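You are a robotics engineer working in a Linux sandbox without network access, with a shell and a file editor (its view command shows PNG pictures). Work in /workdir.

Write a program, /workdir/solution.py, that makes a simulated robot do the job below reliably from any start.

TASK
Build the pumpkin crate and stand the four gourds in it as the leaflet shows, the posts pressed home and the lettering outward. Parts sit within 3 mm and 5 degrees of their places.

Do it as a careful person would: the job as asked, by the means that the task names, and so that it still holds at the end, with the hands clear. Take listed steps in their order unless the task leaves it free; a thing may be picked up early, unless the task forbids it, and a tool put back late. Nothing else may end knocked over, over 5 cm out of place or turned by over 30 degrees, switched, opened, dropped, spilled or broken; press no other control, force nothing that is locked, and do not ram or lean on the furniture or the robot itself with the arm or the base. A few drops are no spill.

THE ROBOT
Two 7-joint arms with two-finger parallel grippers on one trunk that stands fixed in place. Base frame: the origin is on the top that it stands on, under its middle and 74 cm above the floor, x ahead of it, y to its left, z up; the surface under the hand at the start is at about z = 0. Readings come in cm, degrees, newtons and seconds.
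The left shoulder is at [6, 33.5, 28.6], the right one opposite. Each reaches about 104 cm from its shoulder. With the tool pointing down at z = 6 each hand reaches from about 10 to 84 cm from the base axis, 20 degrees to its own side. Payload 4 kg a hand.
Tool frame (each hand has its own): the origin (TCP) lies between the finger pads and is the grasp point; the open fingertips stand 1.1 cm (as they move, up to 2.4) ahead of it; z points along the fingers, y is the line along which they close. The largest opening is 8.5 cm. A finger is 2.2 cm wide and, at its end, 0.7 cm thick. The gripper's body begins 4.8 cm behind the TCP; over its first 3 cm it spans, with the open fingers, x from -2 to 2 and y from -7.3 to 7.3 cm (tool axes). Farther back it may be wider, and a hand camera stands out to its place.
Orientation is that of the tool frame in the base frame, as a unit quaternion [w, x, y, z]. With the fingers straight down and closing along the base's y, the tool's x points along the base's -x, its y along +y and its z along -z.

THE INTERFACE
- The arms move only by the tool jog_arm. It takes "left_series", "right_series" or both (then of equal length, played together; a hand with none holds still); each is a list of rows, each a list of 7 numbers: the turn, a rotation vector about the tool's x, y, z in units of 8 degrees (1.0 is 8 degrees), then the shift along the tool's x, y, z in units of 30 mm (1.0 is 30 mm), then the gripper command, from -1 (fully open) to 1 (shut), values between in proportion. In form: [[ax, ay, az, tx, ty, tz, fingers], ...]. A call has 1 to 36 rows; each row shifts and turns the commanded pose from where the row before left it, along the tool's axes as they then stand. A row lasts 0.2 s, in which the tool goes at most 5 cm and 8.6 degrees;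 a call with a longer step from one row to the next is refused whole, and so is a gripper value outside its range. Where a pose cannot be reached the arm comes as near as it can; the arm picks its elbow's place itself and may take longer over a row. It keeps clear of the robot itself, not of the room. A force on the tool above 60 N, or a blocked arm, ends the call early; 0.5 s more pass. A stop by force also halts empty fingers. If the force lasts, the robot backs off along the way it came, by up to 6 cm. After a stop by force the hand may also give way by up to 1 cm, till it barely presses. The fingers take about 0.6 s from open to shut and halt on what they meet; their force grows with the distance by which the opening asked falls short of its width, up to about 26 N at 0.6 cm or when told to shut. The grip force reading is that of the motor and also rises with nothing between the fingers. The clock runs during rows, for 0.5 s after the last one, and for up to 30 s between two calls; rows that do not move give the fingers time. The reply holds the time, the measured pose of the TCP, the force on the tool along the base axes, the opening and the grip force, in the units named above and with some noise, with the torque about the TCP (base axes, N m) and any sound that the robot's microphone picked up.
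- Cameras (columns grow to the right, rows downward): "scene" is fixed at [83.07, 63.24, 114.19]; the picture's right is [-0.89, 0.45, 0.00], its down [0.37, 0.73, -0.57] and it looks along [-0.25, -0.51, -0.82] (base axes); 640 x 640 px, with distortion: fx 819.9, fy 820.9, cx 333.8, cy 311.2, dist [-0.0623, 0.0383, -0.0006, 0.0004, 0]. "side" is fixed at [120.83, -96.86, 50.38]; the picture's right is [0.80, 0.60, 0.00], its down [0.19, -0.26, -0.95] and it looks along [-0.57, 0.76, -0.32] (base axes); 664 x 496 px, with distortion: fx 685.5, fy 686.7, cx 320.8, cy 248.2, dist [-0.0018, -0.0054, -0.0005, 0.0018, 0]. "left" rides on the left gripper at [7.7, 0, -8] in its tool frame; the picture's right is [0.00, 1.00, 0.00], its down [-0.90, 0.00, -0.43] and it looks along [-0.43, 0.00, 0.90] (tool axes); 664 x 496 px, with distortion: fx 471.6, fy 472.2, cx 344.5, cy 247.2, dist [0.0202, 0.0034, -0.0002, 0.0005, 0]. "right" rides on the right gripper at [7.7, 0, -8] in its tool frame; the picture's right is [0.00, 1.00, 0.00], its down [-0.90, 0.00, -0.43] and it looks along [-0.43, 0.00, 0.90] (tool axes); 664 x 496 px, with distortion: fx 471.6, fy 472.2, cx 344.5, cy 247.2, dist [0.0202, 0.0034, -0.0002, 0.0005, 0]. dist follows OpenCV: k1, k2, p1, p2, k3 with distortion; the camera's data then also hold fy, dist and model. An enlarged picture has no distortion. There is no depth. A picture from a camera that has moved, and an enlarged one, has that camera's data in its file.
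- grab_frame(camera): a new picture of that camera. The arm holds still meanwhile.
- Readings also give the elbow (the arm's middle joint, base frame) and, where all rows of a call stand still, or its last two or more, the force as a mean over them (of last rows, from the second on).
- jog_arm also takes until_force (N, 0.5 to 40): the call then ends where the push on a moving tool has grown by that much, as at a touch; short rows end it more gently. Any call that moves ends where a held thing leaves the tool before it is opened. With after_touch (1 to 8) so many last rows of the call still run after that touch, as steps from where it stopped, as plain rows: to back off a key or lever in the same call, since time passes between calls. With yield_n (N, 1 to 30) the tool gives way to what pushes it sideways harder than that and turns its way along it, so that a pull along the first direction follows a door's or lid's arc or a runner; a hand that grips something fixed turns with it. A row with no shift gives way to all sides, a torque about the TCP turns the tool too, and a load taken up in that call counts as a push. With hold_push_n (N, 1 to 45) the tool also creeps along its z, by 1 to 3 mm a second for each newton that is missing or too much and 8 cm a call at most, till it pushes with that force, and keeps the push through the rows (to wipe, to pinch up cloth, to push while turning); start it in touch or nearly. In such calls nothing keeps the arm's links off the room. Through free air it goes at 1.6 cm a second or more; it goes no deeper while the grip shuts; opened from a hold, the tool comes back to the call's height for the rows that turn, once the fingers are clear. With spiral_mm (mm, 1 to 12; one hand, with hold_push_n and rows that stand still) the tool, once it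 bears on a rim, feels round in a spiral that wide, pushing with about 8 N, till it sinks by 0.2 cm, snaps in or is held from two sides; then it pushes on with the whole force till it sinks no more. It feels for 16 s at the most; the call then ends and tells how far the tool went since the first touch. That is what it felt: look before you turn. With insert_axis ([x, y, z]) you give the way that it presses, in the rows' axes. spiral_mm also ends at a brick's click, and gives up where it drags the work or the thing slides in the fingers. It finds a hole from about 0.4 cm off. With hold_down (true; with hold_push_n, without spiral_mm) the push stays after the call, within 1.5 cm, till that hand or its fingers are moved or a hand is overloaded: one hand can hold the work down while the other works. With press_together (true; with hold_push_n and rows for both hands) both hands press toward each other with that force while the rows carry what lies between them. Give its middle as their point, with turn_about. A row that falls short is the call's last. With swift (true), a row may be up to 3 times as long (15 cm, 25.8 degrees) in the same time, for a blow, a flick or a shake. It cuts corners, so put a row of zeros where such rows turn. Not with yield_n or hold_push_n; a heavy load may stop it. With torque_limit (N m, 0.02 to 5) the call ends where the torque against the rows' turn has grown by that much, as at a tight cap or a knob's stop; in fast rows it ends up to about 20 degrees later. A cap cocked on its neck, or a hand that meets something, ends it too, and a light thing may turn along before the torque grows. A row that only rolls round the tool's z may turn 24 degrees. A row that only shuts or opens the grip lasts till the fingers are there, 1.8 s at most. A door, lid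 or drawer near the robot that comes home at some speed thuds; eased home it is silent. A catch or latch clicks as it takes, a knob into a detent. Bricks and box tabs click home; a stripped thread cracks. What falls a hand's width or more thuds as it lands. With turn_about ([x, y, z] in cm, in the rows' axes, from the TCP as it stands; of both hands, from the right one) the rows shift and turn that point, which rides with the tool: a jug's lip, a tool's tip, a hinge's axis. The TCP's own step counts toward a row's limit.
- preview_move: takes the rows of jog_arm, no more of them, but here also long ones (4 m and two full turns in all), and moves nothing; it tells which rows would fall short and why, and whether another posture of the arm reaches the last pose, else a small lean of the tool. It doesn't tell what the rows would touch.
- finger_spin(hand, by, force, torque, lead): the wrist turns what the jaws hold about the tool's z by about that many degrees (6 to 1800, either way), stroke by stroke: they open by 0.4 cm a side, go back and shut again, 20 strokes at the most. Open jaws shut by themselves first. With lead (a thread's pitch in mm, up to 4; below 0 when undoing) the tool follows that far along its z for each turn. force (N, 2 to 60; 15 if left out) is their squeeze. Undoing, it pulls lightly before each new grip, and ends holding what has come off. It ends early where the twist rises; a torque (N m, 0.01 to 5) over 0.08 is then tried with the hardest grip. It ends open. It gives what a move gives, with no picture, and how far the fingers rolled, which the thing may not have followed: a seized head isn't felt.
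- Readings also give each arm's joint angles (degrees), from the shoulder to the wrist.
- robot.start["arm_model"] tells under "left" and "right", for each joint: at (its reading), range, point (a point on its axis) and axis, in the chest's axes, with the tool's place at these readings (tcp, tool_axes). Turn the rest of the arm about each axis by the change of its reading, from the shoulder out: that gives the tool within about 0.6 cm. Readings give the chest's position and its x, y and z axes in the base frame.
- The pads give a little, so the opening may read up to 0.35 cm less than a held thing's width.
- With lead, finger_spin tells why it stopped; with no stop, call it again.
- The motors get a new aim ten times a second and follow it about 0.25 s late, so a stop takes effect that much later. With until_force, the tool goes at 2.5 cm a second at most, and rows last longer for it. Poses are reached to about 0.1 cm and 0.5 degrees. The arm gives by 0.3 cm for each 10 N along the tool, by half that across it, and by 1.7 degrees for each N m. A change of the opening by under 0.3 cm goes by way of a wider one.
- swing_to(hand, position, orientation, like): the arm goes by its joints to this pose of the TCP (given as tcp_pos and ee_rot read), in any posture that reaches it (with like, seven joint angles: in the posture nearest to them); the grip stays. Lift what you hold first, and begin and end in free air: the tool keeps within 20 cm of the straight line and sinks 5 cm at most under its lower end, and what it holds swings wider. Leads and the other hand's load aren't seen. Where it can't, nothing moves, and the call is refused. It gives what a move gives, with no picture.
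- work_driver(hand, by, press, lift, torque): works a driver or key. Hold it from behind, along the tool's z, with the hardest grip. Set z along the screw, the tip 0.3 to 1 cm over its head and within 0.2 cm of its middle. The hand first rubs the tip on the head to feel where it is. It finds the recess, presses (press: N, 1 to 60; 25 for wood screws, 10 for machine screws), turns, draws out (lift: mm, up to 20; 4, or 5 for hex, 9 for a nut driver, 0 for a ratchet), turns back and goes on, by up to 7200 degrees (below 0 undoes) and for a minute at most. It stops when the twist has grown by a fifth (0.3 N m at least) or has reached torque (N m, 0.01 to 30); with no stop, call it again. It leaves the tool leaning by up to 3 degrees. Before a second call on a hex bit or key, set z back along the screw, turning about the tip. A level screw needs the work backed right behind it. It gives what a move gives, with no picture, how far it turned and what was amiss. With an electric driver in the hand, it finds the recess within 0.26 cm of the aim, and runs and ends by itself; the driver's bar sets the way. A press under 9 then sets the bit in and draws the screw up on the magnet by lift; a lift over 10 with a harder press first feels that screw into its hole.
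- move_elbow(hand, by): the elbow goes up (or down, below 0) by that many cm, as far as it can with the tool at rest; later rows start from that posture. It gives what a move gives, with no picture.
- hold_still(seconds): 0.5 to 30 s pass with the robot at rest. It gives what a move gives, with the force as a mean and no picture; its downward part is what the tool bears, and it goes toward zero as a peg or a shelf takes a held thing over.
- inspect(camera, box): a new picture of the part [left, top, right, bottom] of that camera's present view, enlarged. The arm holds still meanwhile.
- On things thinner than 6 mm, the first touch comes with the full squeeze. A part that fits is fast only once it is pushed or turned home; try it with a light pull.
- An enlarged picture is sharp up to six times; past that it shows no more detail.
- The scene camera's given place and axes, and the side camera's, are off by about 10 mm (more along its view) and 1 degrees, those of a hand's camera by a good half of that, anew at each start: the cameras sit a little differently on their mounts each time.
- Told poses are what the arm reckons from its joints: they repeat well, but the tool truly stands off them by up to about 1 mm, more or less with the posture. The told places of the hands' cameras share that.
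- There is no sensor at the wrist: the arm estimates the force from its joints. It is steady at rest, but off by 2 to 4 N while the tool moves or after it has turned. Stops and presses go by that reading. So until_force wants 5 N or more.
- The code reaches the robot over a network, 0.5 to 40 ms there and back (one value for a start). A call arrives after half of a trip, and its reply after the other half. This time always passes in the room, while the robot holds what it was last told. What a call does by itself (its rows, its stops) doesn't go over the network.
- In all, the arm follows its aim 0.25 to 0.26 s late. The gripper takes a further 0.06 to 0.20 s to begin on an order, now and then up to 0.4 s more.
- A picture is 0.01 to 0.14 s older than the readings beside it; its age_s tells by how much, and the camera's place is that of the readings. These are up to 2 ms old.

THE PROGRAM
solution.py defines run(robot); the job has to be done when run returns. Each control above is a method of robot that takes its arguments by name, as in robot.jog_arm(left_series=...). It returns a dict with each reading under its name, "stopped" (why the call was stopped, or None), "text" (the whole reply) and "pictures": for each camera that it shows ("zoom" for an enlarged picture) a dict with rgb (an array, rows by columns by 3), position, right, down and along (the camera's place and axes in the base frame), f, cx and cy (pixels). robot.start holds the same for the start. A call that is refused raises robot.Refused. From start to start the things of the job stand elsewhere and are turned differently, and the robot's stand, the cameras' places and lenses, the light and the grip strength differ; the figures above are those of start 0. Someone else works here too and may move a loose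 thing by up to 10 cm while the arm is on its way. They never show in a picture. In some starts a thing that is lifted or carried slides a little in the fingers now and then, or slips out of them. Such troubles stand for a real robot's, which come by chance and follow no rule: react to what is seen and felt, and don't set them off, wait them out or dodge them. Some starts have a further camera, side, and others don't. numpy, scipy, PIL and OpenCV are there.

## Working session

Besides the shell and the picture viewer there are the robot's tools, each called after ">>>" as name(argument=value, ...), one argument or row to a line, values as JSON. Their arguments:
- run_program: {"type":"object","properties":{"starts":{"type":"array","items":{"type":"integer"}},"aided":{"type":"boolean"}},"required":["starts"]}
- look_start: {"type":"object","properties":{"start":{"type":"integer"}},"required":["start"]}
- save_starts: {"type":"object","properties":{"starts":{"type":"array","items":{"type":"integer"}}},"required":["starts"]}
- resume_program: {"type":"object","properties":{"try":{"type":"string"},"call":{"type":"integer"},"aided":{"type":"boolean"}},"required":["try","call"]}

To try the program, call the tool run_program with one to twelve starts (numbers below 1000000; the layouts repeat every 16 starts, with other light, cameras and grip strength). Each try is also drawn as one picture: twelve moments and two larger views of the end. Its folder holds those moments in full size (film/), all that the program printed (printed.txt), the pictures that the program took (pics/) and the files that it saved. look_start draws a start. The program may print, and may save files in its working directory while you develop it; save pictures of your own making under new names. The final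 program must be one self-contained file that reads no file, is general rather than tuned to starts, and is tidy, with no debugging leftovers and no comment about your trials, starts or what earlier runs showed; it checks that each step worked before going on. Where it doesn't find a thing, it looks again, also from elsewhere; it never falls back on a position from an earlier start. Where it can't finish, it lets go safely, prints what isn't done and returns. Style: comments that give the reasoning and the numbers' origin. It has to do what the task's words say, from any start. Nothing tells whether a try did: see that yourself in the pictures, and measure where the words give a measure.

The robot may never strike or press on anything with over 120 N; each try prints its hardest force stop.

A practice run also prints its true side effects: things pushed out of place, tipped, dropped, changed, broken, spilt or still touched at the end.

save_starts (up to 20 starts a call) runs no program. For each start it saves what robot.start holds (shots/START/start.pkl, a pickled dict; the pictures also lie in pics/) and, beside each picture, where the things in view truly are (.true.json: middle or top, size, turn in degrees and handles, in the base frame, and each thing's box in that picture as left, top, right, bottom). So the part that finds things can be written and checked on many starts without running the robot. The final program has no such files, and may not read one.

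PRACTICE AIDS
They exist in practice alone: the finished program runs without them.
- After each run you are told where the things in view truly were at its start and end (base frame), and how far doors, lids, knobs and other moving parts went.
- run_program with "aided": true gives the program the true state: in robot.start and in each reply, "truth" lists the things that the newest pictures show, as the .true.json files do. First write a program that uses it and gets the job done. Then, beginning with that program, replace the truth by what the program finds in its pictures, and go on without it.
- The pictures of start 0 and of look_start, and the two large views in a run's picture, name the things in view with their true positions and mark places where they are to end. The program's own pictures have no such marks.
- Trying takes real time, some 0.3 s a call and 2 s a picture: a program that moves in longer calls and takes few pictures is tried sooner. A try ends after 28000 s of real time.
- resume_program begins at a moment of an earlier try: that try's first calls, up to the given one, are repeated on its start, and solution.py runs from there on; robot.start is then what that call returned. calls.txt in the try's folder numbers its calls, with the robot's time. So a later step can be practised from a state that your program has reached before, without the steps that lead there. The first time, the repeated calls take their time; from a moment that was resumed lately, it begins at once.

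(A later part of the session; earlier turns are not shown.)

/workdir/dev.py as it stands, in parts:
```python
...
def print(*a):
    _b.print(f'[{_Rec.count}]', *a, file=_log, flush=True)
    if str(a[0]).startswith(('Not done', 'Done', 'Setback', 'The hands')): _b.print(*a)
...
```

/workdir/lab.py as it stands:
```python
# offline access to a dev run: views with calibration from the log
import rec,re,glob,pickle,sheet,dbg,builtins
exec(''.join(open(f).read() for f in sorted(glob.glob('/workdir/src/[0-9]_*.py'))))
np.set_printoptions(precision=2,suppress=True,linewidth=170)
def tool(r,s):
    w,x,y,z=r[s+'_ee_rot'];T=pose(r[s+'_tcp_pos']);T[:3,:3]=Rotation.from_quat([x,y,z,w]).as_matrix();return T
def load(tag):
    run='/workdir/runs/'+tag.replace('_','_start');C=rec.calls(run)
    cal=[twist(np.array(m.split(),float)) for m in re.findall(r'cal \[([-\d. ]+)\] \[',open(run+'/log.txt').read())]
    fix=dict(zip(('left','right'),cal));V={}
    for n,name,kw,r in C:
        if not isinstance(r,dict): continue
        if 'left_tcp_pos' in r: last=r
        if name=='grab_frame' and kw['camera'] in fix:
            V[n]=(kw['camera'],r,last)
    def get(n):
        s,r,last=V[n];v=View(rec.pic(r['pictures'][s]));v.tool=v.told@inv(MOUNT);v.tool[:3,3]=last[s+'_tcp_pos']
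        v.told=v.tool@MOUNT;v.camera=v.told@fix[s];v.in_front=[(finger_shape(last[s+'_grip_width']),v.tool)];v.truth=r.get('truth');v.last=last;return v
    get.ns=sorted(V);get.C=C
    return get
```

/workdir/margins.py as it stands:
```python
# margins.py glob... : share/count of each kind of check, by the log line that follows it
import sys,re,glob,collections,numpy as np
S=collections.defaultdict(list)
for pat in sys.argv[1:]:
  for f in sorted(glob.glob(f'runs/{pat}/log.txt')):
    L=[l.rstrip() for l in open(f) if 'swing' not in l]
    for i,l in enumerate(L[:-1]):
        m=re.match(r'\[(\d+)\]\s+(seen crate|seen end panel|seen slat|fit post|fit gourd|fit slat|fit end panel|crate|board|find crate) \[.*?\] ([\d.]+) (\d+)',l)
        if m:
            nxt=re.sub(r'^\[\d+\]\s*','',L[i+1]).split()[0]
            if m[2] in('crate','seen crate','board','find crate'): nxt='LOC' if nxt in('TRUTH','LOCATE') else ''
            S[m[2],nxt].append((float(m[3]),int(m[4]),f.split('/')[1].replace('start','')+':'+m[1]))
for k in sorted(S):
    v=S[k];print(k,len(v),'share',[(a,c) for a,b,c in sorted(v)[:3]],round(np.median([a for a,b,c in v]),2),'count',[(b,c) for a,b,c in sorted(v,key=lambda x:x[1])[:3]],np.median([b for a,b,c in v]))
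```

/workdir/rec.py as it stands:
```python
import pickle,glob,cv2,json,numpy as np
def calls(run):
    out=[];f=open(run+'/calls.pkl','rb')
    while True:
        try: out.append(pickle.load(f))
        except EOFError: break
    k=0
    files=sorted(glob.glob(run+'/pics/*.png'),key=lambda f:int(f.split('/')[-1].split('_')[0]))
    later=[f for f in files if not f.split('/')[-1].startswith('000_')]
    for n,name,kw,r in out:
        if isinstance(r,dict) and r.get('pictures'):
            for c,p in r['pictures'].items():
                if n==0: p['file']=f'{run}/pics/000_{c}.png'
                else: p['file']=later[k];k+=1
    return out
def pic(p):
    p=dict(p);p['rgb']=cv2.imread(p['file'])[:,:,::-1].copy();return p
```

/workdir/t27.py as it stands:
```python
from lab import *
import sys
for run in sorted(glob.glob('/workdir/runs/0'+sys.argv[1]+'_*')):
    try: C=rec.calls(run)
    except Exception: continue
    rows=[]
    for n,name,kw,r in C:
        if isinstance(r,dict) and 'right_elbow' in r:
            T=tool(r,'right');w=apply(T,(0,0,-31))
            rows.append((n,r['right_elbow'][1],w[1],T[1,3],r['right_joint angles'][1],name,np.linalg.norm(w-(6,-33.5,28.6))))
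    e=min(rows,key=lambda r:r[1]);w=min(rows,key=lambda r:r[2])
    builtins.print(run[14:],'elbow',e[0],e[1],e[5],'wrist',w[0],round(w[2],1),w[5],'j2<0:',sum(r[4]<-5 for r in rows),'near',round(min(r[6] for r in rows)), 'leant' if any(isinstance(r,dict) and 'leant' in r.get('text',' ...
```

>>> run_program(
  starts=[133,2007,2054,2052,2045,2022,2053,2040],
)

```text
start 133: the program ran to its end; ended at 854 s after 468 calls; force stops 0; side effects: none; picture: runs/027_start133/film.png
truly, at the start (base frame, cm): crate floor middle [44.8, -0.6, 0.9], turned 91.0 degrees; plain slat middle [63.5, -28.4, 2.0], turned 94.0 degrees; lettered slat middle [53.6, -29.1, 2.0], turned 94.0 degrees; crate end panel middle [43.6, -29.8, 3.5], turned 94.0 degrees; plain slat middle [58.5, -28.7, 2.0], turned 94.0 degrees; lettered slat middle [48.6, -29.5, 2.0], turned 94.0 degrees; crate end panel middle [38.6, -30.2, 3.5], turned 94.0 degrees; resin gourd middle [50.2, 20.0, 6.0], turned 93.0 degrees; resin gourd middle [49.7, 29.0, 6.0], turned 163.0 degrees; resin gourd middle [41.7, 19.6, 6.0], turned -127.0 degrees; resin gourd middle [41.2, 28.6, 6.0], turned -57.0 degrees; grooved corner post middle [64.6, 20.8, 4.6], turned 93.0 degrees; grooved corner post middle [64.1, 29.8, 4.6], turned 93.0 degrees; grooved corner post middle [58.1, 20.5, 4.6], turned 93.0 degrees; grooved corner post middle [57.7, 29.5, 4.6], turned 93.0 degrees; crate post board middle [52.4, 24.7, 0.9], turned 93.0 degrees
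truly, at the end (base frame, cm): crate floor middle [44.8, -0.3, 0.9], turned 90.0 degrees; plain slat middle [38.9, -0.3, 3.3], turned 90.0 degrees; lettered slat middle [39.0, -0.3, 6.3], turned -89.0 degrees; crate end panel middle [44.7, 9.6, 4.8], turned -179.0 degrees; plain slat middle [50.6, -0.2, 3.3], turned 90.0 degrees; lettered slat middle [50.6, -0.2, 6.3], turned 90.0 degrees; crate end panel middle [44.9, -10.1, 4.8], turned -179.0 degrees; resin gourd middle [42.1, -4.5, 5.5], turned 93.0 degrees; resin gourd middle [47.6, -4.5, 5.5], turned 163.0 degrees; resin gourd middle [42.1, 4.1, 5.5], turned -127.0 degrees; resin gourd middle [47.3, 4.2, 5.5], turned -26.0 degrees; grooved corner post middle [50.5, 9.6, 4.6], turned 90.0 degrees; grooved corner post middle [38.9, 9.5, 4.6], turned 90.0 degrees; grooved corner post middle [50.6, -10.0, 4.6], turned 90.0 degrees; grooved corner post middle [39.0, -10.1, 4.6], turned 90.0 degrees; slotted slat board middle [50.9, -29.3, 0.8], turned 94.0 degrees
Setback: the right arm was stopped in row 8 (right hand): the held thing left the tool; the commanded pose is now the measured one
Done: the crate is built and the gourds stand in it.

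start 2007: the program ran to its end; ended at 735 s after 416 calls; force stops 0; side effects: none; picture: runs/027_start2007/film.png
truly, at the start (base frame, cm): crate floor middle [47.3, -1.7, 0.9], turned 57.0 degrees; plain slat middle [64.0, -30.9, 2.0], turned 92.0 degrees; lettered slat middle [54.0, -31.3, 2.0], turned 92.0 degrees; crate end panel middle [44.0, -31.6, 3.5], turned 92.0 degrees; plain slat middle [59.0, -31.1, 2.0], turned 92.0 degrees; lettered slat middle [49.0, -31.4, 2.0], turned 92.0 degrees; crate end panel middle [39.0, -31.7, 3.5], turned 92.0 degrees; resin gourd middle [48.7, 20.0, 6.0], turned 84.0 degrees; resin gourd middle [49.7, 29.0, 6.0], turned 154.0 degrees; resin gourd middle [40.3, 21.0, 6.0], turned -136.0 degrees; resin gourd middle [41.2, 29.9, 6.0], turned -66.0 degrees; grooved corner post middle [63.2, 18.6, 4.6], turned 84.0 degrees; grooved corner post middle [64.1, 27.6, 4.6], turned 84.0 degrees; grooved corner post middle [56.7, 19.3, 4.6], turned 84.0 degrees; grooved corner post middle [57.6, 28.2, 4.6], turned 84.0 degrees; slotted slat board middle [51.5, -31.3, 0.8], turned 92.0 degrees
truly, at the end (base frame, cm): crate floor middle [47.3, -1.3, 0.9], turned 57.0 degrees; plain slat middle [42.5, 1.9, 3.3], turned 57.0 degrees; lettered slat middle [42.5, 1.9, 6.3], turned -123.0 degrees; crate end panel middle [52.7, 6.9, 4.8], turned 147.0 degrees; plain slat middle [52.2, -4.4, 3.3], turned 57.0 degrees; lettered slat middle [52.3, -4.4, 6.3], turned 57.0 degrees; crate end panel middle [42.0, -9.6, 4.8], turned 147.0 degrees; resin gourd middle [42.7, -3.5, 5.5], turned 51.0 degrees; resin gourd middle [47.3, -6.4, 5.5], turned 121.0 degrees; resin gourd middle [47.4, 3.8, 5.5],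 turned -169.0 degrees; resin gourd middle [51.9, 0.9, 5.5], turned -99.0 degrees; grooved corner post middle [57.5, 3.8, 4.6], turned 57.0 degrees; grooved corner post middle [47.8, 10.1, 4.6], turned 57.0 degrees; grooved corner post middle [46.9, -12.7, 4.6], turned 56.0 degrees; grooved corner post middle [37.1, -6.4, 4.6], turned 57.0 degrees; slotted slat board middle [51.3, -31.3, 0.8], turned 92.0 degrees
Done: the crate is built and the gourds stand in it.

start 2054: the program ran to its end; ended at 876 s after 489 calls; force stops 0; side effects: none; picture: runs/027_start2054/film.png
truly, at the start (base frame, cm): crate floor middle [42.7, -1.3, 0.9], turned 99.0 degrees; plain slat middle [58.2, -29.9, 2.0], turned 86.0 degrees; lettered slat middle [48.2, -29.2, 2.0], turned 86.0 degrees; crate end panel middle [38.2, -28.5, 3.5], turned 86.0 degrees; plain slat middle [53.2, -29.6, 2.0], turned 86.0 degrees; lettered slat middle [43.2, -28.9, 2.0], turned 86.0 degrees; crate end panel middle [33.2, -28.2, 3.5], turned 86.0 degrees; resin gourd middle [43.7, 20.2, 6.0], turned 98.0 degrees; resin gourd middle [42.4, 29.2, 6.0], turned 168.0 degrees; resin gourd middle [35.3, 19.1, 6.0], turned -122.0 degrees; resin gourd middle [33.9, 28.0, 6.0], turned -52.0 degrees; grooved corner post middle [58.0, 22.4, 4.6], turned 98.0 degrees; grooved corner post middle [56.7, 31.3, 4.6], turned 98.0 degrees; grooved corner post middle [51.6, 21.5, 4.6], turned 98.0 degrees; grooved corner post middle [50.3, 30.4, 4.6], turned 98.0 degrees; slotted slat board middle [45.7, -29.1, 0.8], turned 86.0 degrees
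truly, at the end (base frame, cm): crate floor middle [42.6, -1.2, 0.9], turned 98.0 degrees; plain slat middle [37.0, -2.1, 3.3], turned 98.0 degrees; lettered slat middle [36.9, -2.1, 6.3], turned -81.0 degrees; crate end panel middle [41.2, 8.5, 4.8], turned -172.0 degrees; plain slat middle [48.4, -0.4, 3.3], turned 98.0 degrees; lettered slat middle [48.4, -0.4, 6.3], turned 98.0 degrees; crate end panel middle [44.1, -11.0, 4.8], turned -172.0 degrees; resin gourd middle [40.6, -5.9, 5.5], turned 106.0 degrees; resin gourd middle [46.0, -5.0, 5.5], turned 176.0 degrees; resin gourd middle [39.4, 2.6, 5.5], turned -114.0 degrees; resin gourd middle [44.6, 3.4, 5.5], turned -41.0 degrees; grooved corner post middle [46.9, 9.3, 4.6], turned 99.0 degrees; grooved corner post middle [35.5, 7.6, 4.6], turned 99.0 degrees; grooved corner post middle [49.8, -10.1, 4.6], turned 98.0 degrees; grooved corner post middle [38.3, -11.8, 4.6], turned 99.0 degrees; slotted slat board middle [45.6, -29.1, 0.8], turned 86.0 degrees
Setback: the left arm was stopped in row 8 (left hand): the held thing left the tool; the commanded pose is now the measured one
Setback: the orange gourd is not between the fingers
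Done: the crate is built and the gourds stand in it.

start 2052: the program ran to its end; ended at 755 s after 427 calls; force stops 0; side effects: none; picture: runs/027_start2052/film.png
truly, at the start (base frame, cm): crate floor middle [39.2, 4.6, 0.9], turned 90.0 degrees; plain slat middle [59.9, -25.8, 2.0], turned 91.0 degrees; lettered slat middle [49.9, -25.9, 2.0], turned 91.0 degrees; crate end panel middle [39.9, -26.1, 3.5], turned 91.0 degrees; plain slat middle [54.9, -25.9, 2.0], turned 91.0 degrees; lettered slat middle [44.9, -26.0, 2.0], turned 91.0 degrees; crate end panel middle [34.9, -26.1, 3.5], turned 91.0 degrees; resin gourd middle [46.8, 25.0, 6.0], turned 102.0 degrees; resin gourd middle [44.9, 33.9, 6.0], turned 172.0 degrees; resin gourd middle [38.5, 23.3, 6.0], turned -118.0 degrees; resin gourd middle [36.6, 32.1, 6.0], turned -48.0 degrees; grooved corner post middle [61.0, 28.1, 4.6], turned 102.0 degrees; grooved corner post middle [59.1, 36.9, 4.6], turned 102.0 degrees; grooved corner post middle [54.6, 26.8, 4.6], turned 102.0 degrees; grooved corner post middle [52.7, 35.6, 4.6], turned 102.0 degrees; slotted slat board middle [47.4, -26.0, 0.8], turned 91.0 degrees
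truly, at the end (base frame, cm): crate floor middle [39.1, 4.9, 0.9], turned 90.0 degrees; plain slat middle [33.4, 4.9, 3.3], turned 90.0 degrees; lettered slat middle [33.4, 4.9, 6.3], turned -90.0 degrees; crate end panel middle [39.1, 14.6, 4.8], turned 180.0 degrees; plain slat middle [44.9, 4.9, 3.3], turned 90.0 degrees; lettered slat middle [45.0, 4.9, 6.3], turned 90.0 degrees; crate end panel middle [39.1, -4.9, 4.8], turned -180.0 degrees; resin gourd middle [36.4, 0.5, 5.5], turned 102.0 degrees; resin gourd middle [41.9, 0.6, 5.5], turned -158.0 degrees; resin gourd middle [36.4, 9.2, 5.5], turned -118.0 degrees; resin gourd middle [41.7, 9.2, 5.5], turned -48.0 degrees; grooved corner post middle [44.9, 14.7, 4.6], turned 90.0 degrees; grooved corner post middle [33.3, 14.7, 4.6], turned 91.0 degrees; grooved corner post middle [44.9, -4.9, 4.6], turned 90.0 degrees; grooved corner post middle [33.3, -4.9, 4.6], turned 90.0 degrees; crate post board middle [48.3, 30.0, 0.9], turned 102.0 degrees
Done: the crate is built and the gourds stand in it.

start 2045: the program ran to its end; ended at 756 s after 427 calls; force stops 0; side effects: none; picture: runs/027_start2045/film.png
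truly, at the start (base frame, cm): crate floor middle [48.2, 2.7, 0.9], turned 90.0 degrees; plain slat middle [63.0, -25.3, 2.0], turned 94.0 degrees; lettered slat middle [53.0, -26.0, 2.0], turned 94.0 degrees; crate end panel middle [43.0, -26.8, 3.5], turned 94.0 degrees; plain slat middle [58.0, -25.6, 2.0], turned 94.0 degrees; lettered slat middle [48.0, -26.4, 2.0], turned 94.0 degrees; crate end panel middle [38.1, -27.1, 3.5], turned 94.0 degrees; resin gourd middle [48.5, 25.0, 6.0], turned 90.0 degrees; resin gourd middle [48.5, 34.0, 6.0], turned 160.0 degrees; resin gourd middle [40.0, 25.0, 6.0], turned -130.0 degrees; resin gourd middle [40.0, 34.0, 6.0], turned -60.0 degrees; grooved corner post middle [63.0, 25.0, 4.6], turned 90.0 degrees; grooved corner post middle [63.0, 34.0, 4.6], turned 90.0 degrees; grooved corner post middle [56.5, 25.0, 4.6], turned 90.0 degrees; grooved corner post middle [56.5, 34.0, 4.6], turned 90.0 degrees; slotted slat board middle [50.5, -26.2, 0.8], turned 94.0 degrees
truly, at the end (base frame, cm): crate floor middle [48.4, 3.0, 0.9], turned 91.0 degrees; plain slat middle [42.6, 3.0, 3.3], turned 91.0 degrees; lettered slat middle [42.6, 2.9, 6.3], turned -89.0 degrees; crate end panel middle [48.3, 12.8, 4.8], turned -179.0 degrees; plain slat middle [54.2, 3.1, 3.3], turned 91.0 degrees; lettered slat middle [54.2, 3.1, 6.3], turned 91.0 degrees; crate end panel middle [48.5, -6.8, 4.8], turned -179.0 degrees; resin gourd middle [45.7, -1.3, 5.5], turned 91.0 degrees; resin gourd middle [51.2, -1.3, 5.5], turned 160.0 degrees; resin gourd middle [45.7, 7.2, 5.5], turned -130.0 degrees; resin gourd middle [51.0, 7.4, 5.5], turned -59.0 degrees; grooved corner post middle [54.1, 12.9, 4.6], turned 91.0 degrees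; grooved corner post middle [42.5, 12.7, 4.6], turned 91.0 degrees; grooved corner post middle [54.3, -6.7, 4.6], turned 91.0 degrees; grooved corner post middle [42.7, -6.9, 4.6], turned 90.0 degrees; crate post board middle [51.0, 29.6, 0.9], turned 90.0 degrees
Done: the crate is built and the gourds stand in it.

start 2022: the program ran to its end; ended at 829 s after 478 calls; force stops 0; side effects: none; picture: runs/027_start2022/film.png
truly, at the start (base frame, cm): crate floor middle [42.7, -1.3, 0.9], turned 99.0 degrees; plain slat middle [58.1, -30.0, 2.0], turned 86.0 degrees; lettered slat middle [48.2, -29.3, 2.0], turned 86.0 degrees; crate end panel middle [38.2, -28.6, 3.5], turned 86.0 degrees; plain slat middle [53.2, -29.6, 2.0], turned 86.0 degrees; lettered slat middle [43.2, -28.9, 2.0], turned 86.0 degrees; crate end panel middle [33.2, -28.2, 3.5], turned 86.0 degrees; resin gourd middle [43.7, 20.2, 6.0], turned 98.0 degrees; resin gourd middle [42.4, 29.2, 6.0], turned 168.0 degrees; resin gourd middle [35.3, 19.1, 6.0], turned -122.0 degrees; resin gourd middle [33.9, 28.0, 6.0], turned -52.0 degrees; grooved corner post middle [58.0, 22.4, 4.6], turned 98.0 degrees; grooved corner post middle [56.7, 31.3, 4.6], turned 98.0 degrees; grooved corner post middle [51.6, 21.4, 4.6], turned 98.0 degrees; grooved corner post middle [50.3, 30.3, 4.6], turned 98.0 degrees; slotted slat board middle [45.7, -29.1, 0.8], turned 86.0 degrees
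truly, at the end (base frame, cm): crate floor middle [42.4, -1.0, 0.9], turned 98.0 degrees; plain slat middle [36.7, -1.9, 3.3], turned 98.0 degrees; lettered slat middle [36.7, -1.8, 6.3], turned -81.0 degrees; crate end panel middle [41.0, 8.8, 4.8], turned -172.0 degrees; plain slat middle [48.1, -0.1, 3.3], turned 98.0 degrees; lettered slat middle [48.2, -0.1, 6.3], turned 98.0 degrees; crate end panel middle [43.9, -10.7, 4.8], turned -171.0 degrees; resin gourd middle [40.3, -5.7, 5.5], turned 107.0 degrees; resin gourd middle [45.8, -4.8, 5.5], turned -153.0 degrees; resin gourd middle [39.1, 2.9, 5.5], turned -113.0 degrees; resin gourd middle [44.4, 3.6, 5.5], turned -43.0 degrees; grooved corner post middle [46.7, 9.6, 4.6], turned 98.0 degrees; grooved corner post middle [35.2, 7.9, 4.6], turned 98.0 degrees; grooved corner post middle [49.6, -9.8, 4.6], turned 99.0 degrees; grooved corner post middle [38.1, -11.5, 4.6], turned 98.0 degrees; slotted slat board middle [45.6, -29.1, 0.8], turned 86.0 degrees
Setback: the post is not home
Done: the crate is built and the gourds stand in it.

start 2053: the program ran to its end; ended at 879 s after 475 calls; force stops 0; side effects: none; picture: runs/027_start2053/film.png
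truly, at the start (base frame, cm): crate floor middle [44.8, -0.6, 0.9], turned 91.0 degrees; plain slat middle [63.5, -28.3, 2.0], turned 94.0 degrees; lettered slat middle [53.6, -29.1, 2.0], turned 94.0 degrees; crate end panel middle [43.6, -29.8, 3.5], turned 94.0 degrees; plain slat middle [58.5, -28.7, 2.0], turned 94.0 degrees; lettered slat middle [48.6, -29.4, 2.0], turned 94.0 degrees; crate end panel middle [38.6, -30.2, 3.5], turned 94.0 degrees; resin gourd middle [50.2, 20.0, 6.0], turned 93.0 degrees; resin gourd middle [49.7, 29.1, 6.0], turned 163.0 degrees; resin gourd middle [41.7, 19.7, 6.0], turned -127.0 degrees; resin gourd middle [41.2, 28.6, 6.0], turned -57.0 degrees; grooved corner post middle [64.6, 20.9, 4.6], turned 93.0 degrees; grooved corner post middle [64.1, 29.9, 4.6], turned 93.0 degrees; grooved corner post middle [58.1, 20.5, 4.6], turned 93.0 degrees; grooved corner post middle [57.6, 29.5, 4.6], turned 93.0 degrees; slotted slat board middle [51.1, -29.3, 0.8], turned 94.0 degrees
truly, at the end (base frame, cm): crate floor middle [44.7, -0.4, 0.9], turned 90.0 degrees; plain slat middle [38.9, -0.5, 3.3], turned 90.0 degrees; lettered slat middle [38.9, -0.4, 6.3], turned -90.0 degrees; crate end panel middle [44.7, 9.4, 4.8], turned -180.0 degrees; plain slat middle [50.5, -0.4, 3.3], turned 90.0 degrees; lettered slat middle [50.5, -0.3, 6.3], turned 90.0 degrees; crate end panel middle [44.7, -10.2, 4.8], turned -180.0 degrees; resin gourd middle [42.0, -4.7, 5.5], turned 94.0 degrees; resin gourd middle [47.5, -4.6, 5.5], turned 166.0 degrees; resin gourd middle [42.0, 3.8, 5.5], turned -127.0 degrees; resin gourd middle [47.3, 3.9, 5.5], turned -56.0 degrees; grooved corner post middle [50.4, 9.4, 4.6], turned 91.0 degrees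; grooved corner post middle [38.8, 9.4, 4.6], turned 90.0 degrees; grooved corner post middle [50.6, -10.2, 4.6], turned 90.0 degrees; grooved corner post middle [39.0, -10.2, 4.6], turned 90.0 degrees; slotted slat board middle [50.8, -29.3, 0.8], turned 94.0 degrees
Setback: the post is not home
Setback: the right arm was stopped in row 24 (right hand): the force on the tool changed by as much as was asked; the commanded pose now lies on the row's line, as far along as the tool got
Done: the crate is built and the gourds stand in it.

start 2040: the program ran to its end; ended at 749 s after 421 calls; force stops 0; side effects: none; picture: runs/027_start2040/film.png
truly, at the start (base frame, cm): crate floor middle [47.9, -10.1, 0.9], turned 96.0 degrees; plain slat middle [64.3, -34.6, 2.0], turned 96.0 degrees; lettered slat middle [54.3, -35.7, 2.0], turned 96.0 degrees; crate end panel middle [44.4, -36.7, 3.5], turned 96.0 degrees; plain slat middle [59.3, -35.1, 2.0], turned 96.0 degrees; lettered slat middle [49.3, -36.2, 2.0], turned 96.0 degrees; crate end panel middle [39.4, -37.2, 3.5], turned 96.0 degrees; resin gourd middle [50.3, 15.3, 6.0], turned 85.0 degrees; resin gourd middle [51.1, 24.3, 6.0], turned 155.0 degrees; resin gourd middle [41.9, 16.1, 6.0], turned -135.0 degrees; resin gourd middle [42.6, 25.0, 6.0], turned -65.0 degrees; grooved corner post middle [64.8, 14.2, 4.6], turned 85.0 degrees; grooved corner post middle [65.5, 23.1, 4.6], turned 85.0 degrees; grooved corner post middle [58.3, 14.7, 4.6], turned 85.0 degrees; grooved corner post middle [59.1, 23.7, 4.6], turned 85.0 degrees; crate post board middle [53.2, 19.6, 0.9], turned 85.0 degrees
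truly, at the end (base frame, cm): crate floor middle [47.9, -9.9, 0.9], turned 96.0 degrees; plain slat middle [42.1, -10.5, 3.3], turned 96.0 degrees; lettered slat middle [42.1, -10.5, 6.3], turned -84.0 degrees; crate end panel middle [46.9, -0.2, 4.8], turned -174.0 degrees; plain slat middle [53.7, -9.3, 3.3], turned 96.0 degrees; lettered slat middle [53.7, -9.3, 6.3], turned 96.0 degrees; crate end panel middle [48.9, -19.6, 4.8], turned -174.0 degrees; resin gourd middle [45.6, -14.5, 5.5], turned 91.0 degrees; resin gourd middle [51.0, -13.9, 5.5], turned 162.0 degrees; resin gourd middle [44.8, -5.9, 5.5], turned -129.0 degrees; resin gourd middle [50.0, -5.2, 5.5], turned -28.0 degrees; grooved corner post middle [52.6, 0.4, 4.6], turned 96.0 degrees; grooved corner post middle [41.1, -0.8, 4.6], turned 96.0 degrees; grooved corner post middle [54.7, -19.0, 4.6], turned 96.0 degrees; grooved corner post middle [43.1, -20.3, 4.6], turned 96.0 degrees; slotted slat board middle [52.1, -35.9, 0.8], turned 96.0 degrees
Done: the crate is built and the gourds stand in it.
```

```bash
cd /workdir; python margins.py '027*'; python t27.py '27'; cat lg.sh; for s in 2022 2053; do echo == $s; grep -n -B8 -A8 "not home" runs/027_start$s/log.txt | grep -v swing | cut -c1-170; done
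```

```text
('board', '') 22 share [(0.89, '027_2054:17'), (0.89, '027_133:16'), (0.91, '027_2052:16')] 0.93 count [(139, '027_2054:425'), (364, '027_2022:66'), (368, '027_2054:56')] 640.5
('crate', '') 330 share [(0.66, '027_2053:459'), (0.73, '027_2053:437'), (0.73, '027_2054:473')] 0.94 count [(97, '027_2053:457'), (105, '027_2053:58'), (109, '027_2052:408')] 187.0
('crate', 'LOC') 6 share [(0.82, '027_2053:249'), (0.85, '027_2022:75'), (0.86, '027_2053:82')] 0.86 count [(678, '027_2053:249'), (764, '027_2054:67'), (809, '027_2022:75')] 828.5
('find crate', '') 16 share [(0.93, '027_2040:4'), (0.94, '027_2053:4'), (0.96, '027_2022:4')] 0.98 count [(174, '027_2052:21'), (178, '027_2040:4'), (195, '027_2022:4')] 215.5
('fit end panel', 'grip') 17 share [(0.81, '027_2022:189'), (0.81, '027_2052:166'), (0.82, '027_133:129')] 0.88 count [(33, '027_133:129'), (34, '027_133:163'), (34, '027_2022:189')] 59.0
('fit end panel', 'watch') 17 share [(0.84, '027_2022:152'), (0.87, '027_2040:125'), (0.89, '027_2045:127')] 0.95 count [(128, '027_2022:152'), (143, '027_2022:185'), (144, '027_2045:127')] 152.0
('fit gourd', 'Done:') 8 share [(0.42, '027_2040:419'), (0.5, '027_2007:414'), (0.55, '027_133:466')] 0.59 count [(25, '027_2040:419'), (30, '027_2007:414'), (33, '027_133:466')] 35.5
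('fit gourd', 'GOURD') 24 share [(0.6, '027_133:418'), (0.62, '027_2022:426'), (0.65, '027_2054:409')] 0.76 count [(31, '027_133:396'), (31, '027_2052:354'), (32, '027_133:438')] 35.0
('fit gourd', 'Setback:') 1 share [(0.0, '027_2054:415')] 0.0 count [(0, '027_2054:415')] 0.0
('fit gourd', 'fit') 24 share [(0.55, '027_133:466'), (0.62, '027_2053:473'), (0.63, '027_2052:425')] 0.74 count [(30, '027_133:466'), (32, '027_133:466'), (32, '027_2022:476')] 35.5
('fit gourd', 'grip') 32 share [(0.58, '027_133:444'), (0.61, '027_2007:329'), (0.65, '027_133:381')] 0.84 count [(18, '027_133:444'), (20, '027_133:381'), (22, '027_2007:329')] 34.0
('fit gourd', 'in') 8 share [(0.48, '027_2007:406'), (0.53, '027_2040:411'), (0.55, '027_133:458')] 0.59 count [(29, '027_2007:406'), (32, '027_2040:411'), (33, '027_133:458')] 35.5
('fit gourd', 'room') 33 share [(0.6, '027_2007:347'), (0.62, '027_133:441'), (0.62, '027_2007:326')] 0.7 count [(36, '027_2007:347'), (37, '027_133:441'), (37, '027_2007:326')] 42.0
('fit post', 'POST') 24 share [(0.68, '027_2054:95'), (0.76, '027_2053:89'), (0.78, '027_2022:83')] 0.88 count [(94, '027_2040:58'), (101, '027_2022:83'), (109, '027_133:58')] 129.5
('fit post', 'Setback:') 3 share [(0.77, '027_2053:64'), (0.82, '027_2022:57'), (0.96, '027_2054:45')] 0.82 count [(94, '027_2054:45'), (107, '027_2022:57'), (110, '027_2053:64')] 107.0
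('fit post', 'fit') 32 share [(0.7, '027_2054:76'), (0.76, '027_133:107'), (0.78, '027_133:44')] 0.96 count [(37, '027_133:87'), (39, '027_133:66'), (39, '027_133:107')] 80.5
('fit post', 'grip') 33 share [(0.85, '027_2054:141'), (0.86, '027_2053:42'), (0.87, '027_133:42')] 0.94 count [(80, '027_133:42'), (81, '027_133:64'), (83, '027_133:105')] 138.0
('fit post', 'room') 33 share [(0.86, '027_2007:80'), (0.87, '027_2053:39'), (0.91, '027_2052:83')] 0.97 count [(124, '027_2053:39'), (127, '027_133:102'), (128, '027_2052:83')] 157.0
('fit post', 'slid') 68 share [(0.72, '027_2053:52'), (0.73, '027_2053:58'), (0.74, '027_133:51')] 0.9 count [(45, '027_133:114'), (46, '027_133:94'), (47, '027_133:112')] 90.0
('fit post', 'watch') 8 share [(0.78, '027_2054:156'), (0.78, '027_2022:146'), (0.81, '027_2053:152')] 0.83 count [(115, '027_133:119'), (116, '027_2053:152'), (118, '027_2040:119')] 129.5
('fit slat', 'grip') 32 share [(0.77, '027_2052:198'), (0.78, '027_2054:231'), (0.83, '027_2054:342')] 0.95 count [(35, '027_2053:259'), (35, '027_2053:358'), (36, '027_2022:269')] 59.0
('fit slat', 'lettering') 16 share [(0.88, '027_2022:355'), (0.89, '027_2053:354'), (0.96, '027_2007:260')] 0.98 count [(125, '027_2022:355'), (132, '027_2053:354'), (136, '027_2045:261')] 142.0
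('fit slat', 'watch') 17 share [(0.61, '027_2053:255'), (0.69, '027_2022:265'), (0.75, '027_2045:224')] 0.86 count [(91, '027_2053:255'), (99, '027_2022:265'), (105, '027_2045:224')] 125.0
('seen crate', '') 204 share [(0.83, '027_2054:188'), (0.85, '027_2054:175'), (0.86, '027_2054:178')] 0.92 count [(371, '027_2040:317'), (377, '027_2022:377'), (380, '027_2054:360')] 611.5
('seen end panel', 'in') 48 share [(0.82, '027_2053:213'), (0.88, '027_2054:182'), (0.88, '027_2040:146')] 0.96 count [(55, '027_2053:213'), (58, '027_2022:174'), (58, '027_2022:206')] 75.5
('seen end panel', 'seated') 16 share [(0.58, '027_2040:152'), (0.78, '027_2053:186'), (0.78, '027_2053:219')] 0.86 count [(35, '027_2040:152'), (47, '027_2053:186'), (47, '027_2053:219')] 52.0
('seen slat', 'in') 108 share [(0.77, '027_2022:278'), (0.78, '027_133:277'), (0.78, '027_2053:302')] 0.97 count [(59, '027_2045:250'), (61, '027_2053:309'), (62, '027_2022:278')] 89.0
('seen slat', 'seated') 32 share [(0.77, '027_2054:263'), (0.8, '027_2007:221'), (0.83, '027_2022:260')] 0.98 count [(81, '027_2054:263'), (88, '027_2022:260'), (91, '027_2052:225')] 112.5
027_start133 elbow 299 -46.61 jog_arm wrist 180 -48.9 swing_to j2<0: 1 near 30 
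027_start2007 elbow 268 -43.19 jog_arm wrist 36 -48.0 swing_to j2<0: 0 near 34 
027_start2022 elbow 302 -46.61 jog_arm wrist 36 -48.1 swing_to j2<0: 0 near 29 
027_start2040 elbow 259 -48.91 jog_arm wrist 9 -48.0 jog_arm j2<0: 0 near 34 
027_start2045 elbow 0 -41.1 start wrist 2 -48.1 swing_to j2<0: 0 near 34 
027_start2052 elbow 267 -42.89 jog_arm wrist 71 -48.1 jog_arm j2<0: 0 near 31 
027_start2053 elbow 0 -43.49 start wrist 236 -48.2 swing_to j2<0: 0 near 34 
027_start2054 elbow 304 -46.19 jog_arm wrist 368 -48.0 swing_to j2<0: 0 near 29 
#!/bin/sh
# lg.sh tag pattern lines : the log from the first line that matches
sed 's/np.float64(\([^)]*\))/\1/g' runs/$(echo $1 | sed s/_/_start/)/log.txt | awk "/$2/{f=1} f" | grep -v -e 'slid' -e 'swing' -e ' crate \[' -e lettering -e ' board ' -e ' off ' -e align | cut -c1-190 | head -$3
== 2022
30-[49]    slid [ 0.14 -0.02  0.06 -0.   -0.71  0.13]
31-[49]    crate [ 0.01 -0.03 -0.22] 0.98 187
32-[51]    fit post [ 0.03 -0.01  0.01  0.   -0.16 -0.12] 0.77 86
33-[51]    slid [ 0.17 -0.01  0.07  0.   -0.87 -0.12]
34-[51]    crate [ 0.    0.01 -0.02] 0.95 259
35-[53]     align 1 0.037 [-0.    0.01 -0.   -0.01 -0.29 -0.14]
36-[54]     lower [-0.1  -0.03  0.07 -0.01  0.29  0.14] [ 1.  -1.3  2.7] True snap
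37-[57]    fit post [-0.38 -0.03 -0.44 -0.28 -0.52  0.72] 0.82 107
38:[57] Setback: the post is not home
41-[66]    board [45.51 25.09  1.8   0.    0.    8.36] 0.93 364
46-[75]    crate [ 0.    0.17 -0.4 ] 0.85 809
== 2053
38-[56]    fit post [ 0.01  0.02 -0.   -0.   -0.13  0.66] 0.84 91
39-[56]    slid [ 0.18  0.02  0.11  0.   -0.65  0.66]
40-[58]    fit post [-0.    0.02  0.   -0.   -0.04  0.76] 0.73 79
41-[58]    slid [ 0.18  0.02  0.1   0.   -0.68  0.76]
42-[58]    crate [ 0.03  0.04 -0.21] 0.87 105
43-[60]     align 1 0.061 [-0.01  0.05 -0.01  0.23 -0.35  0.02]
44-[61]     lower [-0.09 -0.07  0.1   0.12  0.24 -0.25] [0.7 2.2 0.9] True snap
45-[64]    fit post [-0.28 -0.11 -0.4  -0.2  -0.5  -0.78] 0.77 110
46:[64] Setback: the post is not home
49-[73]    board [52.41 24.72  1.8   0.    0.    2.96] 0.94 508
54-[82]    crate [-0.06  0.1  -0.32] 0.86 848
```

```bash
cd /workdir; echo == 2053; grep -n -B8 -A16 "row 24" runs/027_start2053/log.txt | grep -v swing | cut -c1-170; echo == 2054;  grep -n -B8 -A30 "left the tool" runs/027_start2054/log.txt | grep -v swing | cut -c1-170;  grep -n -B8 -A14 "not between" runs/027_start2054/log.txt | grep -v swing | cut -c1-170
```

```text
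== 2053
156-[215]     lower [-0.02  0.01  0.8  -0.35 -0.06  0.07] [ 0.2 -2.7 -4.5] False 
157-[216]     lower [-0.04  0.01  0.03 -0.35  0.06  0.18] [0.6 3.6 3. ] True 
158-[219]    seen crate [-0.08 -0.06 -0.04 -0.21  0.07 -0.02] 0.95 630
159-[219]    seen end panel [0.   0.   0.   0.   0.01 0.  ] 0.78 47
160-[219]     seated [0. 0.]
161-[219] WALL slat [0.  5.8 0. ]
162-[224]    fit slat [ 0.02 -0.05  0.    0.    0.   -0.09] 0.97 145
163-[224]    watch -30 -40 [54.37 14.59 25.13]
164:[227] Setback: the right arm was stopped in row 24 (right hand): the force on the tool changed by as much as was asked; the commanded pose now lies on the row's line,
167-[238]    board [ 51.11 -29.16   1.5    0.     0.     4.21] 0.94 430
173-[249]    crate [ 0.08 -0.03  0.08] 0.82 678
174-[249]    LOCATE slat [ 63.52 -28.27   2.  ] at [ 63.53 -28.22   2.13] tilt 2 0.87 622
175-[249]    evidence [(0, np.float64(1.0)), (0, np.float64(-1.0))]
177-[250]    room [0.6]
178-[250] WALL slat [0.  5.8 0. ]
179-[255]    fit slat [-0.   -0.07  0.    0.    0.   -0.08] 0.61 91
180-[255]    watch -30 -40 [54.38 14.69 25.13]
== 2054
21-[37] ['post', 'post', 'post', 'post', 'end panel', 'end panel', 'slat', 'slat', 'teal slat', 'teal slat', 'orange gourd', 'green gourd', 'orange gourd', 'green gourd']
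22-[37] POST [-9.8 -5.8] 0
23-[40]    fit post [ 0.03 -0.02  0.    0.    0.   -0.17] 0.95 166
24-[40]    room [0.6, 0.6, 0.6]
25-[43]    fit post [-0.02  0.    0.    0.    0.    0.15] 0.97 164
26-[44]    grip 2.18 [-0.6 -1.7  0.2]
27-[44]    off [ 0.02  0.02  0.06  0.11  0.12 -0.26]
28-[45]    fit post [-0.08 -0.01 -0.07  0.    0.18  0.6 ] 0.96 94
29:[47] Setback: the left arm was stopped in row 8 (left hand): the held thing left the tool; the commanded pose is now the measured one
32-[56]    board [45.48 25.06  1.8   0.    0.    8.41] 0.93 368
38-[67]    crate [-0.12 -0.04 -0.12] 0.96 764
39-[67]    LOCATE post [51.62 21.41 16.88] at [51.61 21.38  5.11] tilt 0 0.84 1042
40-[67]    evidence [(0.0, np.float64(1.0)), (np.float64(0.56), np.float64(-1.0))]
42-[68]    room [0.6, 0.6, 0.6]
43-[68] POST [-9.8 -5.8] 0
44-[71]    fit post [-0.   -0.03  0.    0.    0.    0.06] 0.98 153
45-[71]    room [0.6, 0.6, 0.6]
46-[74]    fit post [-0.08  0.02  0.    0.    0.    0.07] 0.97 111
47-[75]    grip 2.18 [-0.4  1.8  0.6]
48-[75]    off [-0.12 -0.12  0.1  -0.11 -0.   -0.21]
49-[76]    fit post [ 0.02 -0.01  0.02 -0.    0.29  0.67] 0.7 69
50-[81]    fit post [ 0.05 -0.   -0.    0.   -0.44  0.37] 0.87 71
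51-[81]    slid [ 0.05 -0.   -0.    0.   -0.44  0.37]
52-[81]    crate [-0.    0.   -0.02] 0.99 214
53-[84]    fit post [ 0.11 -0.01  0.03 -0.   -0.74  0.26] 0.75 88
54-[84]    slid [ 0.11 -0.01  0.03 -0.   -0.74  0.26]
55-[84]    crate [ 0.01  0.   -0.02] 0.93 329
56-[86]     align 1 0.046 [ 0.04 -0.02 -0.03  0.12 -0.11 -0.13]
57-[87]     lower [-0.   -0.01  0.82  0.11 -0.    0.02] [ 0.5 -1.  -0.8] True 
58-[87]    NO SNAP
59-[88]    fit post [ 0.04  0.    0.02  0.   -0.1  -0.21] 0.76 89
295-[404]     align 0 0.008 [-0.   -0.    0.11 -0.12  0.11  0.3 ]
296-[405]     lower [-0.01 -0.02  2.03 -0.12 -0.11 -0.3 ] [ 2.1 -0.5 -2.2] False 
297-[406]     lower [ 0.03 -0.02 -0.1  -0.12 -0.11 -0.3 ] [-0.6  0.3  1.4] True 
298-[409]    fit gourd [ 0.05  0.05  0.    0.    0.   -0.  ] 0.65 39
299-[409] GOURD orange gourd [ 4.3 -2.7]
300-[412]    fit gourd [-0.18 -0.13  0.    0.    0.    0.  ] 0.77 46
301-[412]    room [0.6, 0.6, 0.6, 0.6, 0.6, 0.6, 0.6]
302-[415]    fit gourd [-0.  0.  0.  0.  0.  0.] 0.0 0
303:[415] Setback: the orange gourd is not between the fingers
306-[425]    board [45.49 24.95  1.8   0.    0.    8.1 ] 0.92 139
312-[436]    crate [-0.02 -0.02  0.05] 0.86 1252
313-[436]    LOCATE orange gourd [34.08 27.87  5.2 ] at [41.56 25.53  5.06] tilt 1 0.66 197
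314-[436]    evidence [(np.float64(0.47), np.float64(1.0)), (0.0, np.float64(-1.0))]
316-[437]    room [0.6, 0.6, 0.6, 0.6, 0.6, 0.6, 0.6]
317-[437] GOURD orange gourd [ 4.3 -2.7]
```

```bash
cd /workdir; cat lab.py; python - <<'E'
from lab import *
g=load('027_2053')
for n,name,kw,r in g.C:
    if 222<=n<=229:
        builtins.print(n,name,{k:(len(v) if isinstance(v,list) else v) for k,v in kw.items()}, r.get('right_tcp_pos') if isinstance(r,dict) else r, r.get('right_contact_force') if isinstance(r,dict) else '', r.get('right_joint angles'), r.get('right_grip_width'))
        if n==227: builtins.print(r['text'][:900])
E
```

```text
# offline access to a dev run: views with calibration from the log
import rec,re,glob,pickle,sheet,dbg,builtins
exec(''.join(open(f).read() for f in sorted(glob.glob('/workdir/src/[0-9]_*.py'))))
np.set_printoptions(precision=2,suppress=True,linewidth=170)
def tool(r,s):
    w,x,y,z=r[s+'_ee_rot'];T=pose(r[s+'_tcp_pos']);T[:3,:3]=Rotation.from_quat([x,y,z,w]).as_matrix();return T
def load(tag):
    run='/workdir/runs/'+tag.replace('_','_start');C=rec.calls(run)
    cal=[twist(np.array(m.split(),float)) for m in re.findall(r'cal \[([-\d. ]+)\] \[',open(run+'/log.txt').read())]
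    fix=dict(zip(('left','right'),cal));V={}
    for n,name,kw,r in C:
        if not isinstance(r,dict): continue
        if 'left_tcp_pos' in r: last=r
        if name=='grab_frame' and kw['camera'] in fix:
            V[n]=(kw['camera'],r,last)
    def get(n):
        s,r,last=V[n];v=View(rec.pic(r['pictures'][s]));v.tool=v.told@inv(MOUNT);v.tool[:3,3]=last[s+'_tcp_pos']
        v.told=v.tool@MOUNT;v.camera=v.told@fix[s];v.in_front=[(finger_shape(last[s+'_grip_width']),v.tool)];v.truth=r.get('truth');v.last=last;return v
    get.ns=sorted(V);get.C=C
    return get
222 grab_frame {'camera': 'right'} None None None None
223 jog_arm {'right_series': 9} [71.35, -24.81, 19.44] [0.5, 1.5, 2.0] [22.3, 59.9, 16.1, 34.5, 10.5, 90.7, -99.8] 2.48
224 grab_frame {'camera': 'right'} None None None None
225 jog_arm {'left_series': 8} [71.35, -24.82, 19.44] [0.4, 3.4, 0.7] [22.3, 59.9, 16.1, 34.5, 10.5, 90.7, -99.8] 2.48
226 jog_arm {'right_series': 9} [63.51, -28.38, 14.4] [2.1, 3.0, 1.6] [6.8, 44.1, 4.8, 71.3, -4.1, 64.8, -87.5] 2.48
227 jog_arm {'right_series': 24, 'until_force': 12} [63.57, -28.33, 4.0] [-2.4, -0.9, 1.9] [6.2, 51.9, 3.5, 76.5, -3.9, 51.7, -87.6] 2.48
time_s: 427.1
left_tcp_pos: [54.24, 14.69, 25.07]
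left_ee_rot: [0.111, 0.875, 0.411, -0.229]
left_contact_force: [-1.5, 0.1, -0.8]
left_mean force: [-1.43, 0.23, -0.59]
left_moment: [0.0, -0.19, 0.2]
left_grip_width: 4.12
left_gripper_force: 0.1
left_joint angles: [6.0, 41.4, -0.6, 63.6, -24.2, 91.7, -54.0]
left_elbow: [33.71, 30.6, 60.09]
right_tcp_pos: [63.57, -28.33, 4.0]
right_ee_rot: [-0.002, 0.731, -0.682, -0.002]
right_contact_force: [-2.4, -0.9, 1.9]
right_mean force: [-2.16, -1.87, 3.13]
right_moment: [0.05, -0.28, 0.16]
right_grip_width: 2.48
right_gripper_force: 0.4
right_joint angles: [6.2, 51.9, 3.5, 76.5, -3.9, 51.7, -87.6]
right_elbow: [39.01, -29.9, 54.52]
right joints allow a turn about the tool's z of: [120.0, -300.0]
chest position: [0.02, -0.01, 28.58]
chest axes: [[1.0, 0.0, 0.0], [0.0, 1.0, 0.0], [0.0, 0.0, 1.0]]
stopped in row 24 (right hand): the force on the tool
228 jog_arm {'left_series': 4} [63.58, -28.32, 4.0] [-1.7, -0.9, 2.1] [6.2, 51.9, 3.5, 76.5, -3.9, 51.7, -87.6] 2.48
229 jog_arm {'left_series': 1} [63.59, -28.32, 4.0] [-2.2, 0.2, 2.3] [6.2, 52.0, 3.5, 76.5, -3.9, 51.7, -87.6] 2.48
```

```bash
cd /workdir; cat dbg.py | head -40; grep -h -A1 "lower.*snap" runs/027_*/log.txt runs/02[0-3]_*/log.txt | grep "fit post" | sed 's/.*fit post//' | head -70
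```

```text
import numpy as np, cv2
def overlay(view, outlines=(), scale=2, crop=None, gamma=0.75, things=(), ns=None):
    im=(255*(np.clip(view.rgb,0,255)[:,:,::-1]/255.)**gamma).astype(np.uint8)
    pts=[]
    im=cv2.resize(im,None,fx=scale,fy=scale,interpolation=cv2.INTER_CUBIC)
    for o in outlines:
        if not o.count: continue
        off,w=o.peaks()
        for a,f,ww,c in zip(o.at,off,w,o.crease):
            col=(255,128,0) if c else ((0,255,0) if abs(f)<1 and ww>.25 else (0,0,255))
            q=(a+.5)*scale-.5
            cv2.circle(im,(int(q[0]*16),int(q[1]*16)),14,col,-1,cv2.LINE_AA,4)
            pts.append(q)
    if crop and pts:
        pts=np.array(pts);lo=np.maximum(pts.min(0)-crop,0).astype(int);hi=(pts.max(0)+crop).astype(int)
        im=im[lo[1]:hi[1],lo[0]:hi[0]]
    return im
 [-0.18 -0.05 -0.29 -0.27 -0.25 -0.34] 0.8 109
 [-0.06 -0.02 -0.06 -0.22  0.18 -0.3 ] 0.9 124
 [-0.06  0.01 -0.23  0.01 -0.07  0.3 ] 0.88 121
 [-0.03  0.01  0.03  0.12  0.3  -0.06] 0.83 115
 [-0.01 -0.01 -0.11  0.06  0.14 -0.76] 0.9 128
 [-0.12 -0.   -0.07 -0.09  0.16  0.1 ] 0.94 168
 [ 0.   -0.03 -0.04  0.    0.27  0.1 ] 0.79 137
 [-0.04  0.    0.01 -0.09  0.36 -0.11] 0.91 157
 [-0.38 -0.03 -0.44 -0.28 -0.52  0.72] 0.82 107
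 [-0.08  0.01 -0.2  -0.13 -0.04  0.23] 0.89 173
 [-0.09  0.02 -0.21 -0.11  0.05  0.4 ] 0.82 145
 [-0.08 -0.01 -0.23 -0.1  -0.02  0.45] 0.78 151
 [-0.   -0.   -0.3   0.03 -0.54 -0.28] 0.94 94
 [-0.02 -0.   -0.03 -0.03 -0.15 -0.38] 0.9 129
 [-0.03  0.02 -0.18 -0.31 -0.42  0.39] 0.87 125
 [ 0.01 -0.02 -0.08 -0.11 -0.18 -0.34] 0.83 118
 [-0.13  0.01 -0.34 -0.11 -0.39  0.22] 0.94 161
 [-0.03  0.   -0.07 -0.11  0.09  0.17] 0.9 153
 [-0.09  0.01 -0.16 -0.13 -0.02  0.29] 0.94 161
 [-0.02 -0.01 -0.04 -0.2   0.14  0.1 ] 0.84 144
 [-0.1  -0.03 -0.28 -0.21 -0.11 -0.19] 0.82 114
 [-0.05  0.01 -0.01 -0.    0.24 -0.2 ] 0.91 130
 [-0.08  0.03 -0.1   0.04  0.24  0.3 ] 0.92 128
 [-0.06 -0.01 -0.08 -0.08  0.3   0.49] 0.85 121
 [-0.28 -0.11 -0.4  -0.2  -0.5  -0.78] 0.77 110
 [-0.02 -0.02 -0.17 -0.09 -0.12  0.13] 0.84 151
 [-0.04 -0.02 -0.18 -0.31 -0.2   0.75] 0.81 114
 [-0.06 -0.02 -0.1  -0.25  0.03 -0.1 ] 0.81 116
 [-0.05  0.02 -0.19  0.17 -0.1  -0.1 ] 0.68 117
 [-0.19  0.01 -0.02 -0.18  0.37  0.71] 0.84 149
 [-0.05  0.01 -0.13  0.13  0.23  0.06] 0.85 152
 [-0.03  0.03 -0.03  0.09  0.22  0.58] 0.78 138
 [-0.09  0.01 -0.24 -0.07 -0.39 -0.54] 0.76 109
 [-0.01 -0.02 -0.02 -0.    0.06 -0.26] 0.9 129
 [-0.03  0.01 -0.13  0.1  -0.11 -0.11] 0.85 151
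 [-0.01  0.02 -0.02  0.    0.14 -0.23] 0.83 148
 [-0.09  0.06 -0.24  0.21 -0.01  0.23] 0.83 147
 [-0.03 -0.01 -0.04 -0.05  0.21  0.36] 0.9 161
 [-0.09  0.04 -0.14 -0.01  0.12  1.14] 0.92 163
 [-0.09  0.03 -0.15 -0.09  0.17  0.8 ] 0.89 159
 [-0.07 -0.01 -0.34 -0.06 -0.53  0.02] 0.83 118
 [-0.11  0.01 -0.2  -0.14 -0.09 -0.24] 0.92 132
 [-0.06  0.01 -0.2  -0.26 -0.13  0.29] 0.82 146
 [-0.13 -0.03 -0.36 -0.36 -0.2   1.04] 0.69 123
 [ 0.03 -0.14 -0.26 -0.19 -0.06  0.44] 0.9 95
 [-0.05 -0.02 -0.13 -0.05  0.12  0.47] 0.9 128
 [-0.07 -0.05 -0.14 -0.19  0.04  0.24] 0.82 117
 [-0.01 -0.   -0.11 -0.1   0.07  0.41] 0.83 119
 [-0.14 -0.07 -0.36 -0.47 -0.31 -0.28] 0.91 130
 [-0.07 -0.04 -0.14 -0.21  0.01  0.09] 0.91 132
 [-0.1  -0.06 -0.22 -0.37 -0.07  0.  ] 0.91 130
 [-0.01  0.03  0.01  0.13  0.07  0.3 ] 0.83 118
 [-0.06 -0.05 -0.27 -0.06 -0.26  0.87] 0.84 148
 [-0.05 -0.05 -0.03 -0.05  0.18 -0.19] 0.94 163
 [-0.08 -0.05 -0.19 -0.15 -0.03  0.5 ] 0.91 161
 [-0.06 -0.02 -0.1  -0.25  0.    0.07] 0.89 154
 [-0.13  0.05 -0.36  0.3  -0.06 -0.12] 0.77 137
 [-0.11  0.   -0.11 -0.15  0.3   0.62] 0.91 157
 [-0.09 -0.02 -0.22 -0.11  0.08  0.57] 0.88 152
 [-0.05 -0.05  0.01 -0.08  0.36 -0.08] 0.84 146
 [-0.11 -0.07 -0.41 -0.22 -0.38 -0.22] 0.87 124
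 [-0.08 -0.05 -0.17 -0.15 -0.1  -0.16] 0.87 125
 [-0.07 -0.   -0.22 -0.15 -0.09  0.57] 0.89 159
 [0.07 0.   0.02 0.16 0.06 0.11] 0.85 121
 [-0.11  0.02 -0.38  0.36 -0.33  0.67] 0.77 137
 [-0.03 -0.01 -0.05 -0.    0.08 -0.5 ] 0.87 151
 [-0.08 -0.01 -0.22 -0.11 -0.02  0.05] 0.87 150
 [-0.01 -0.05 -0.04 -0.    0.13 -0.54] 0.85 152
 [-0.08 -0.02 -0.27  0.11 -0.01 -0.26] 0.88 124
 [-0.02  0.01 -0.09  0.13  0.2  -0.59] 0.89 126
```

```bash
cd /workdir; python - <<'E'
from lab import *
import glob
rows=[]
for run in sorted(glob.glob('runs/027_*')):
    C=rec.calls(run)
    for i,(n,name,kw,r) in enumerate(C):
        if name=='jog_arm' and kw.get('until_force')==12 and 'right_series' in kw and r['right_tcp_pos'][2]<4.4 and r['right_grip_width']>2:
            r2=C[i+2][3]
            rows.append((run[14:],n,r['right_tcp_pos'],r.get('right_mean force'),r2.get('right_contact_force'),r2.get('right_tcp_pos')[2]))
for r in rows: builtins.print(*r)
E
```

```text
Traceback (most recent call last):
  File "<stdin>", line 9, in <module>
TypeError: 'NoneType' object is not subscriptable
```

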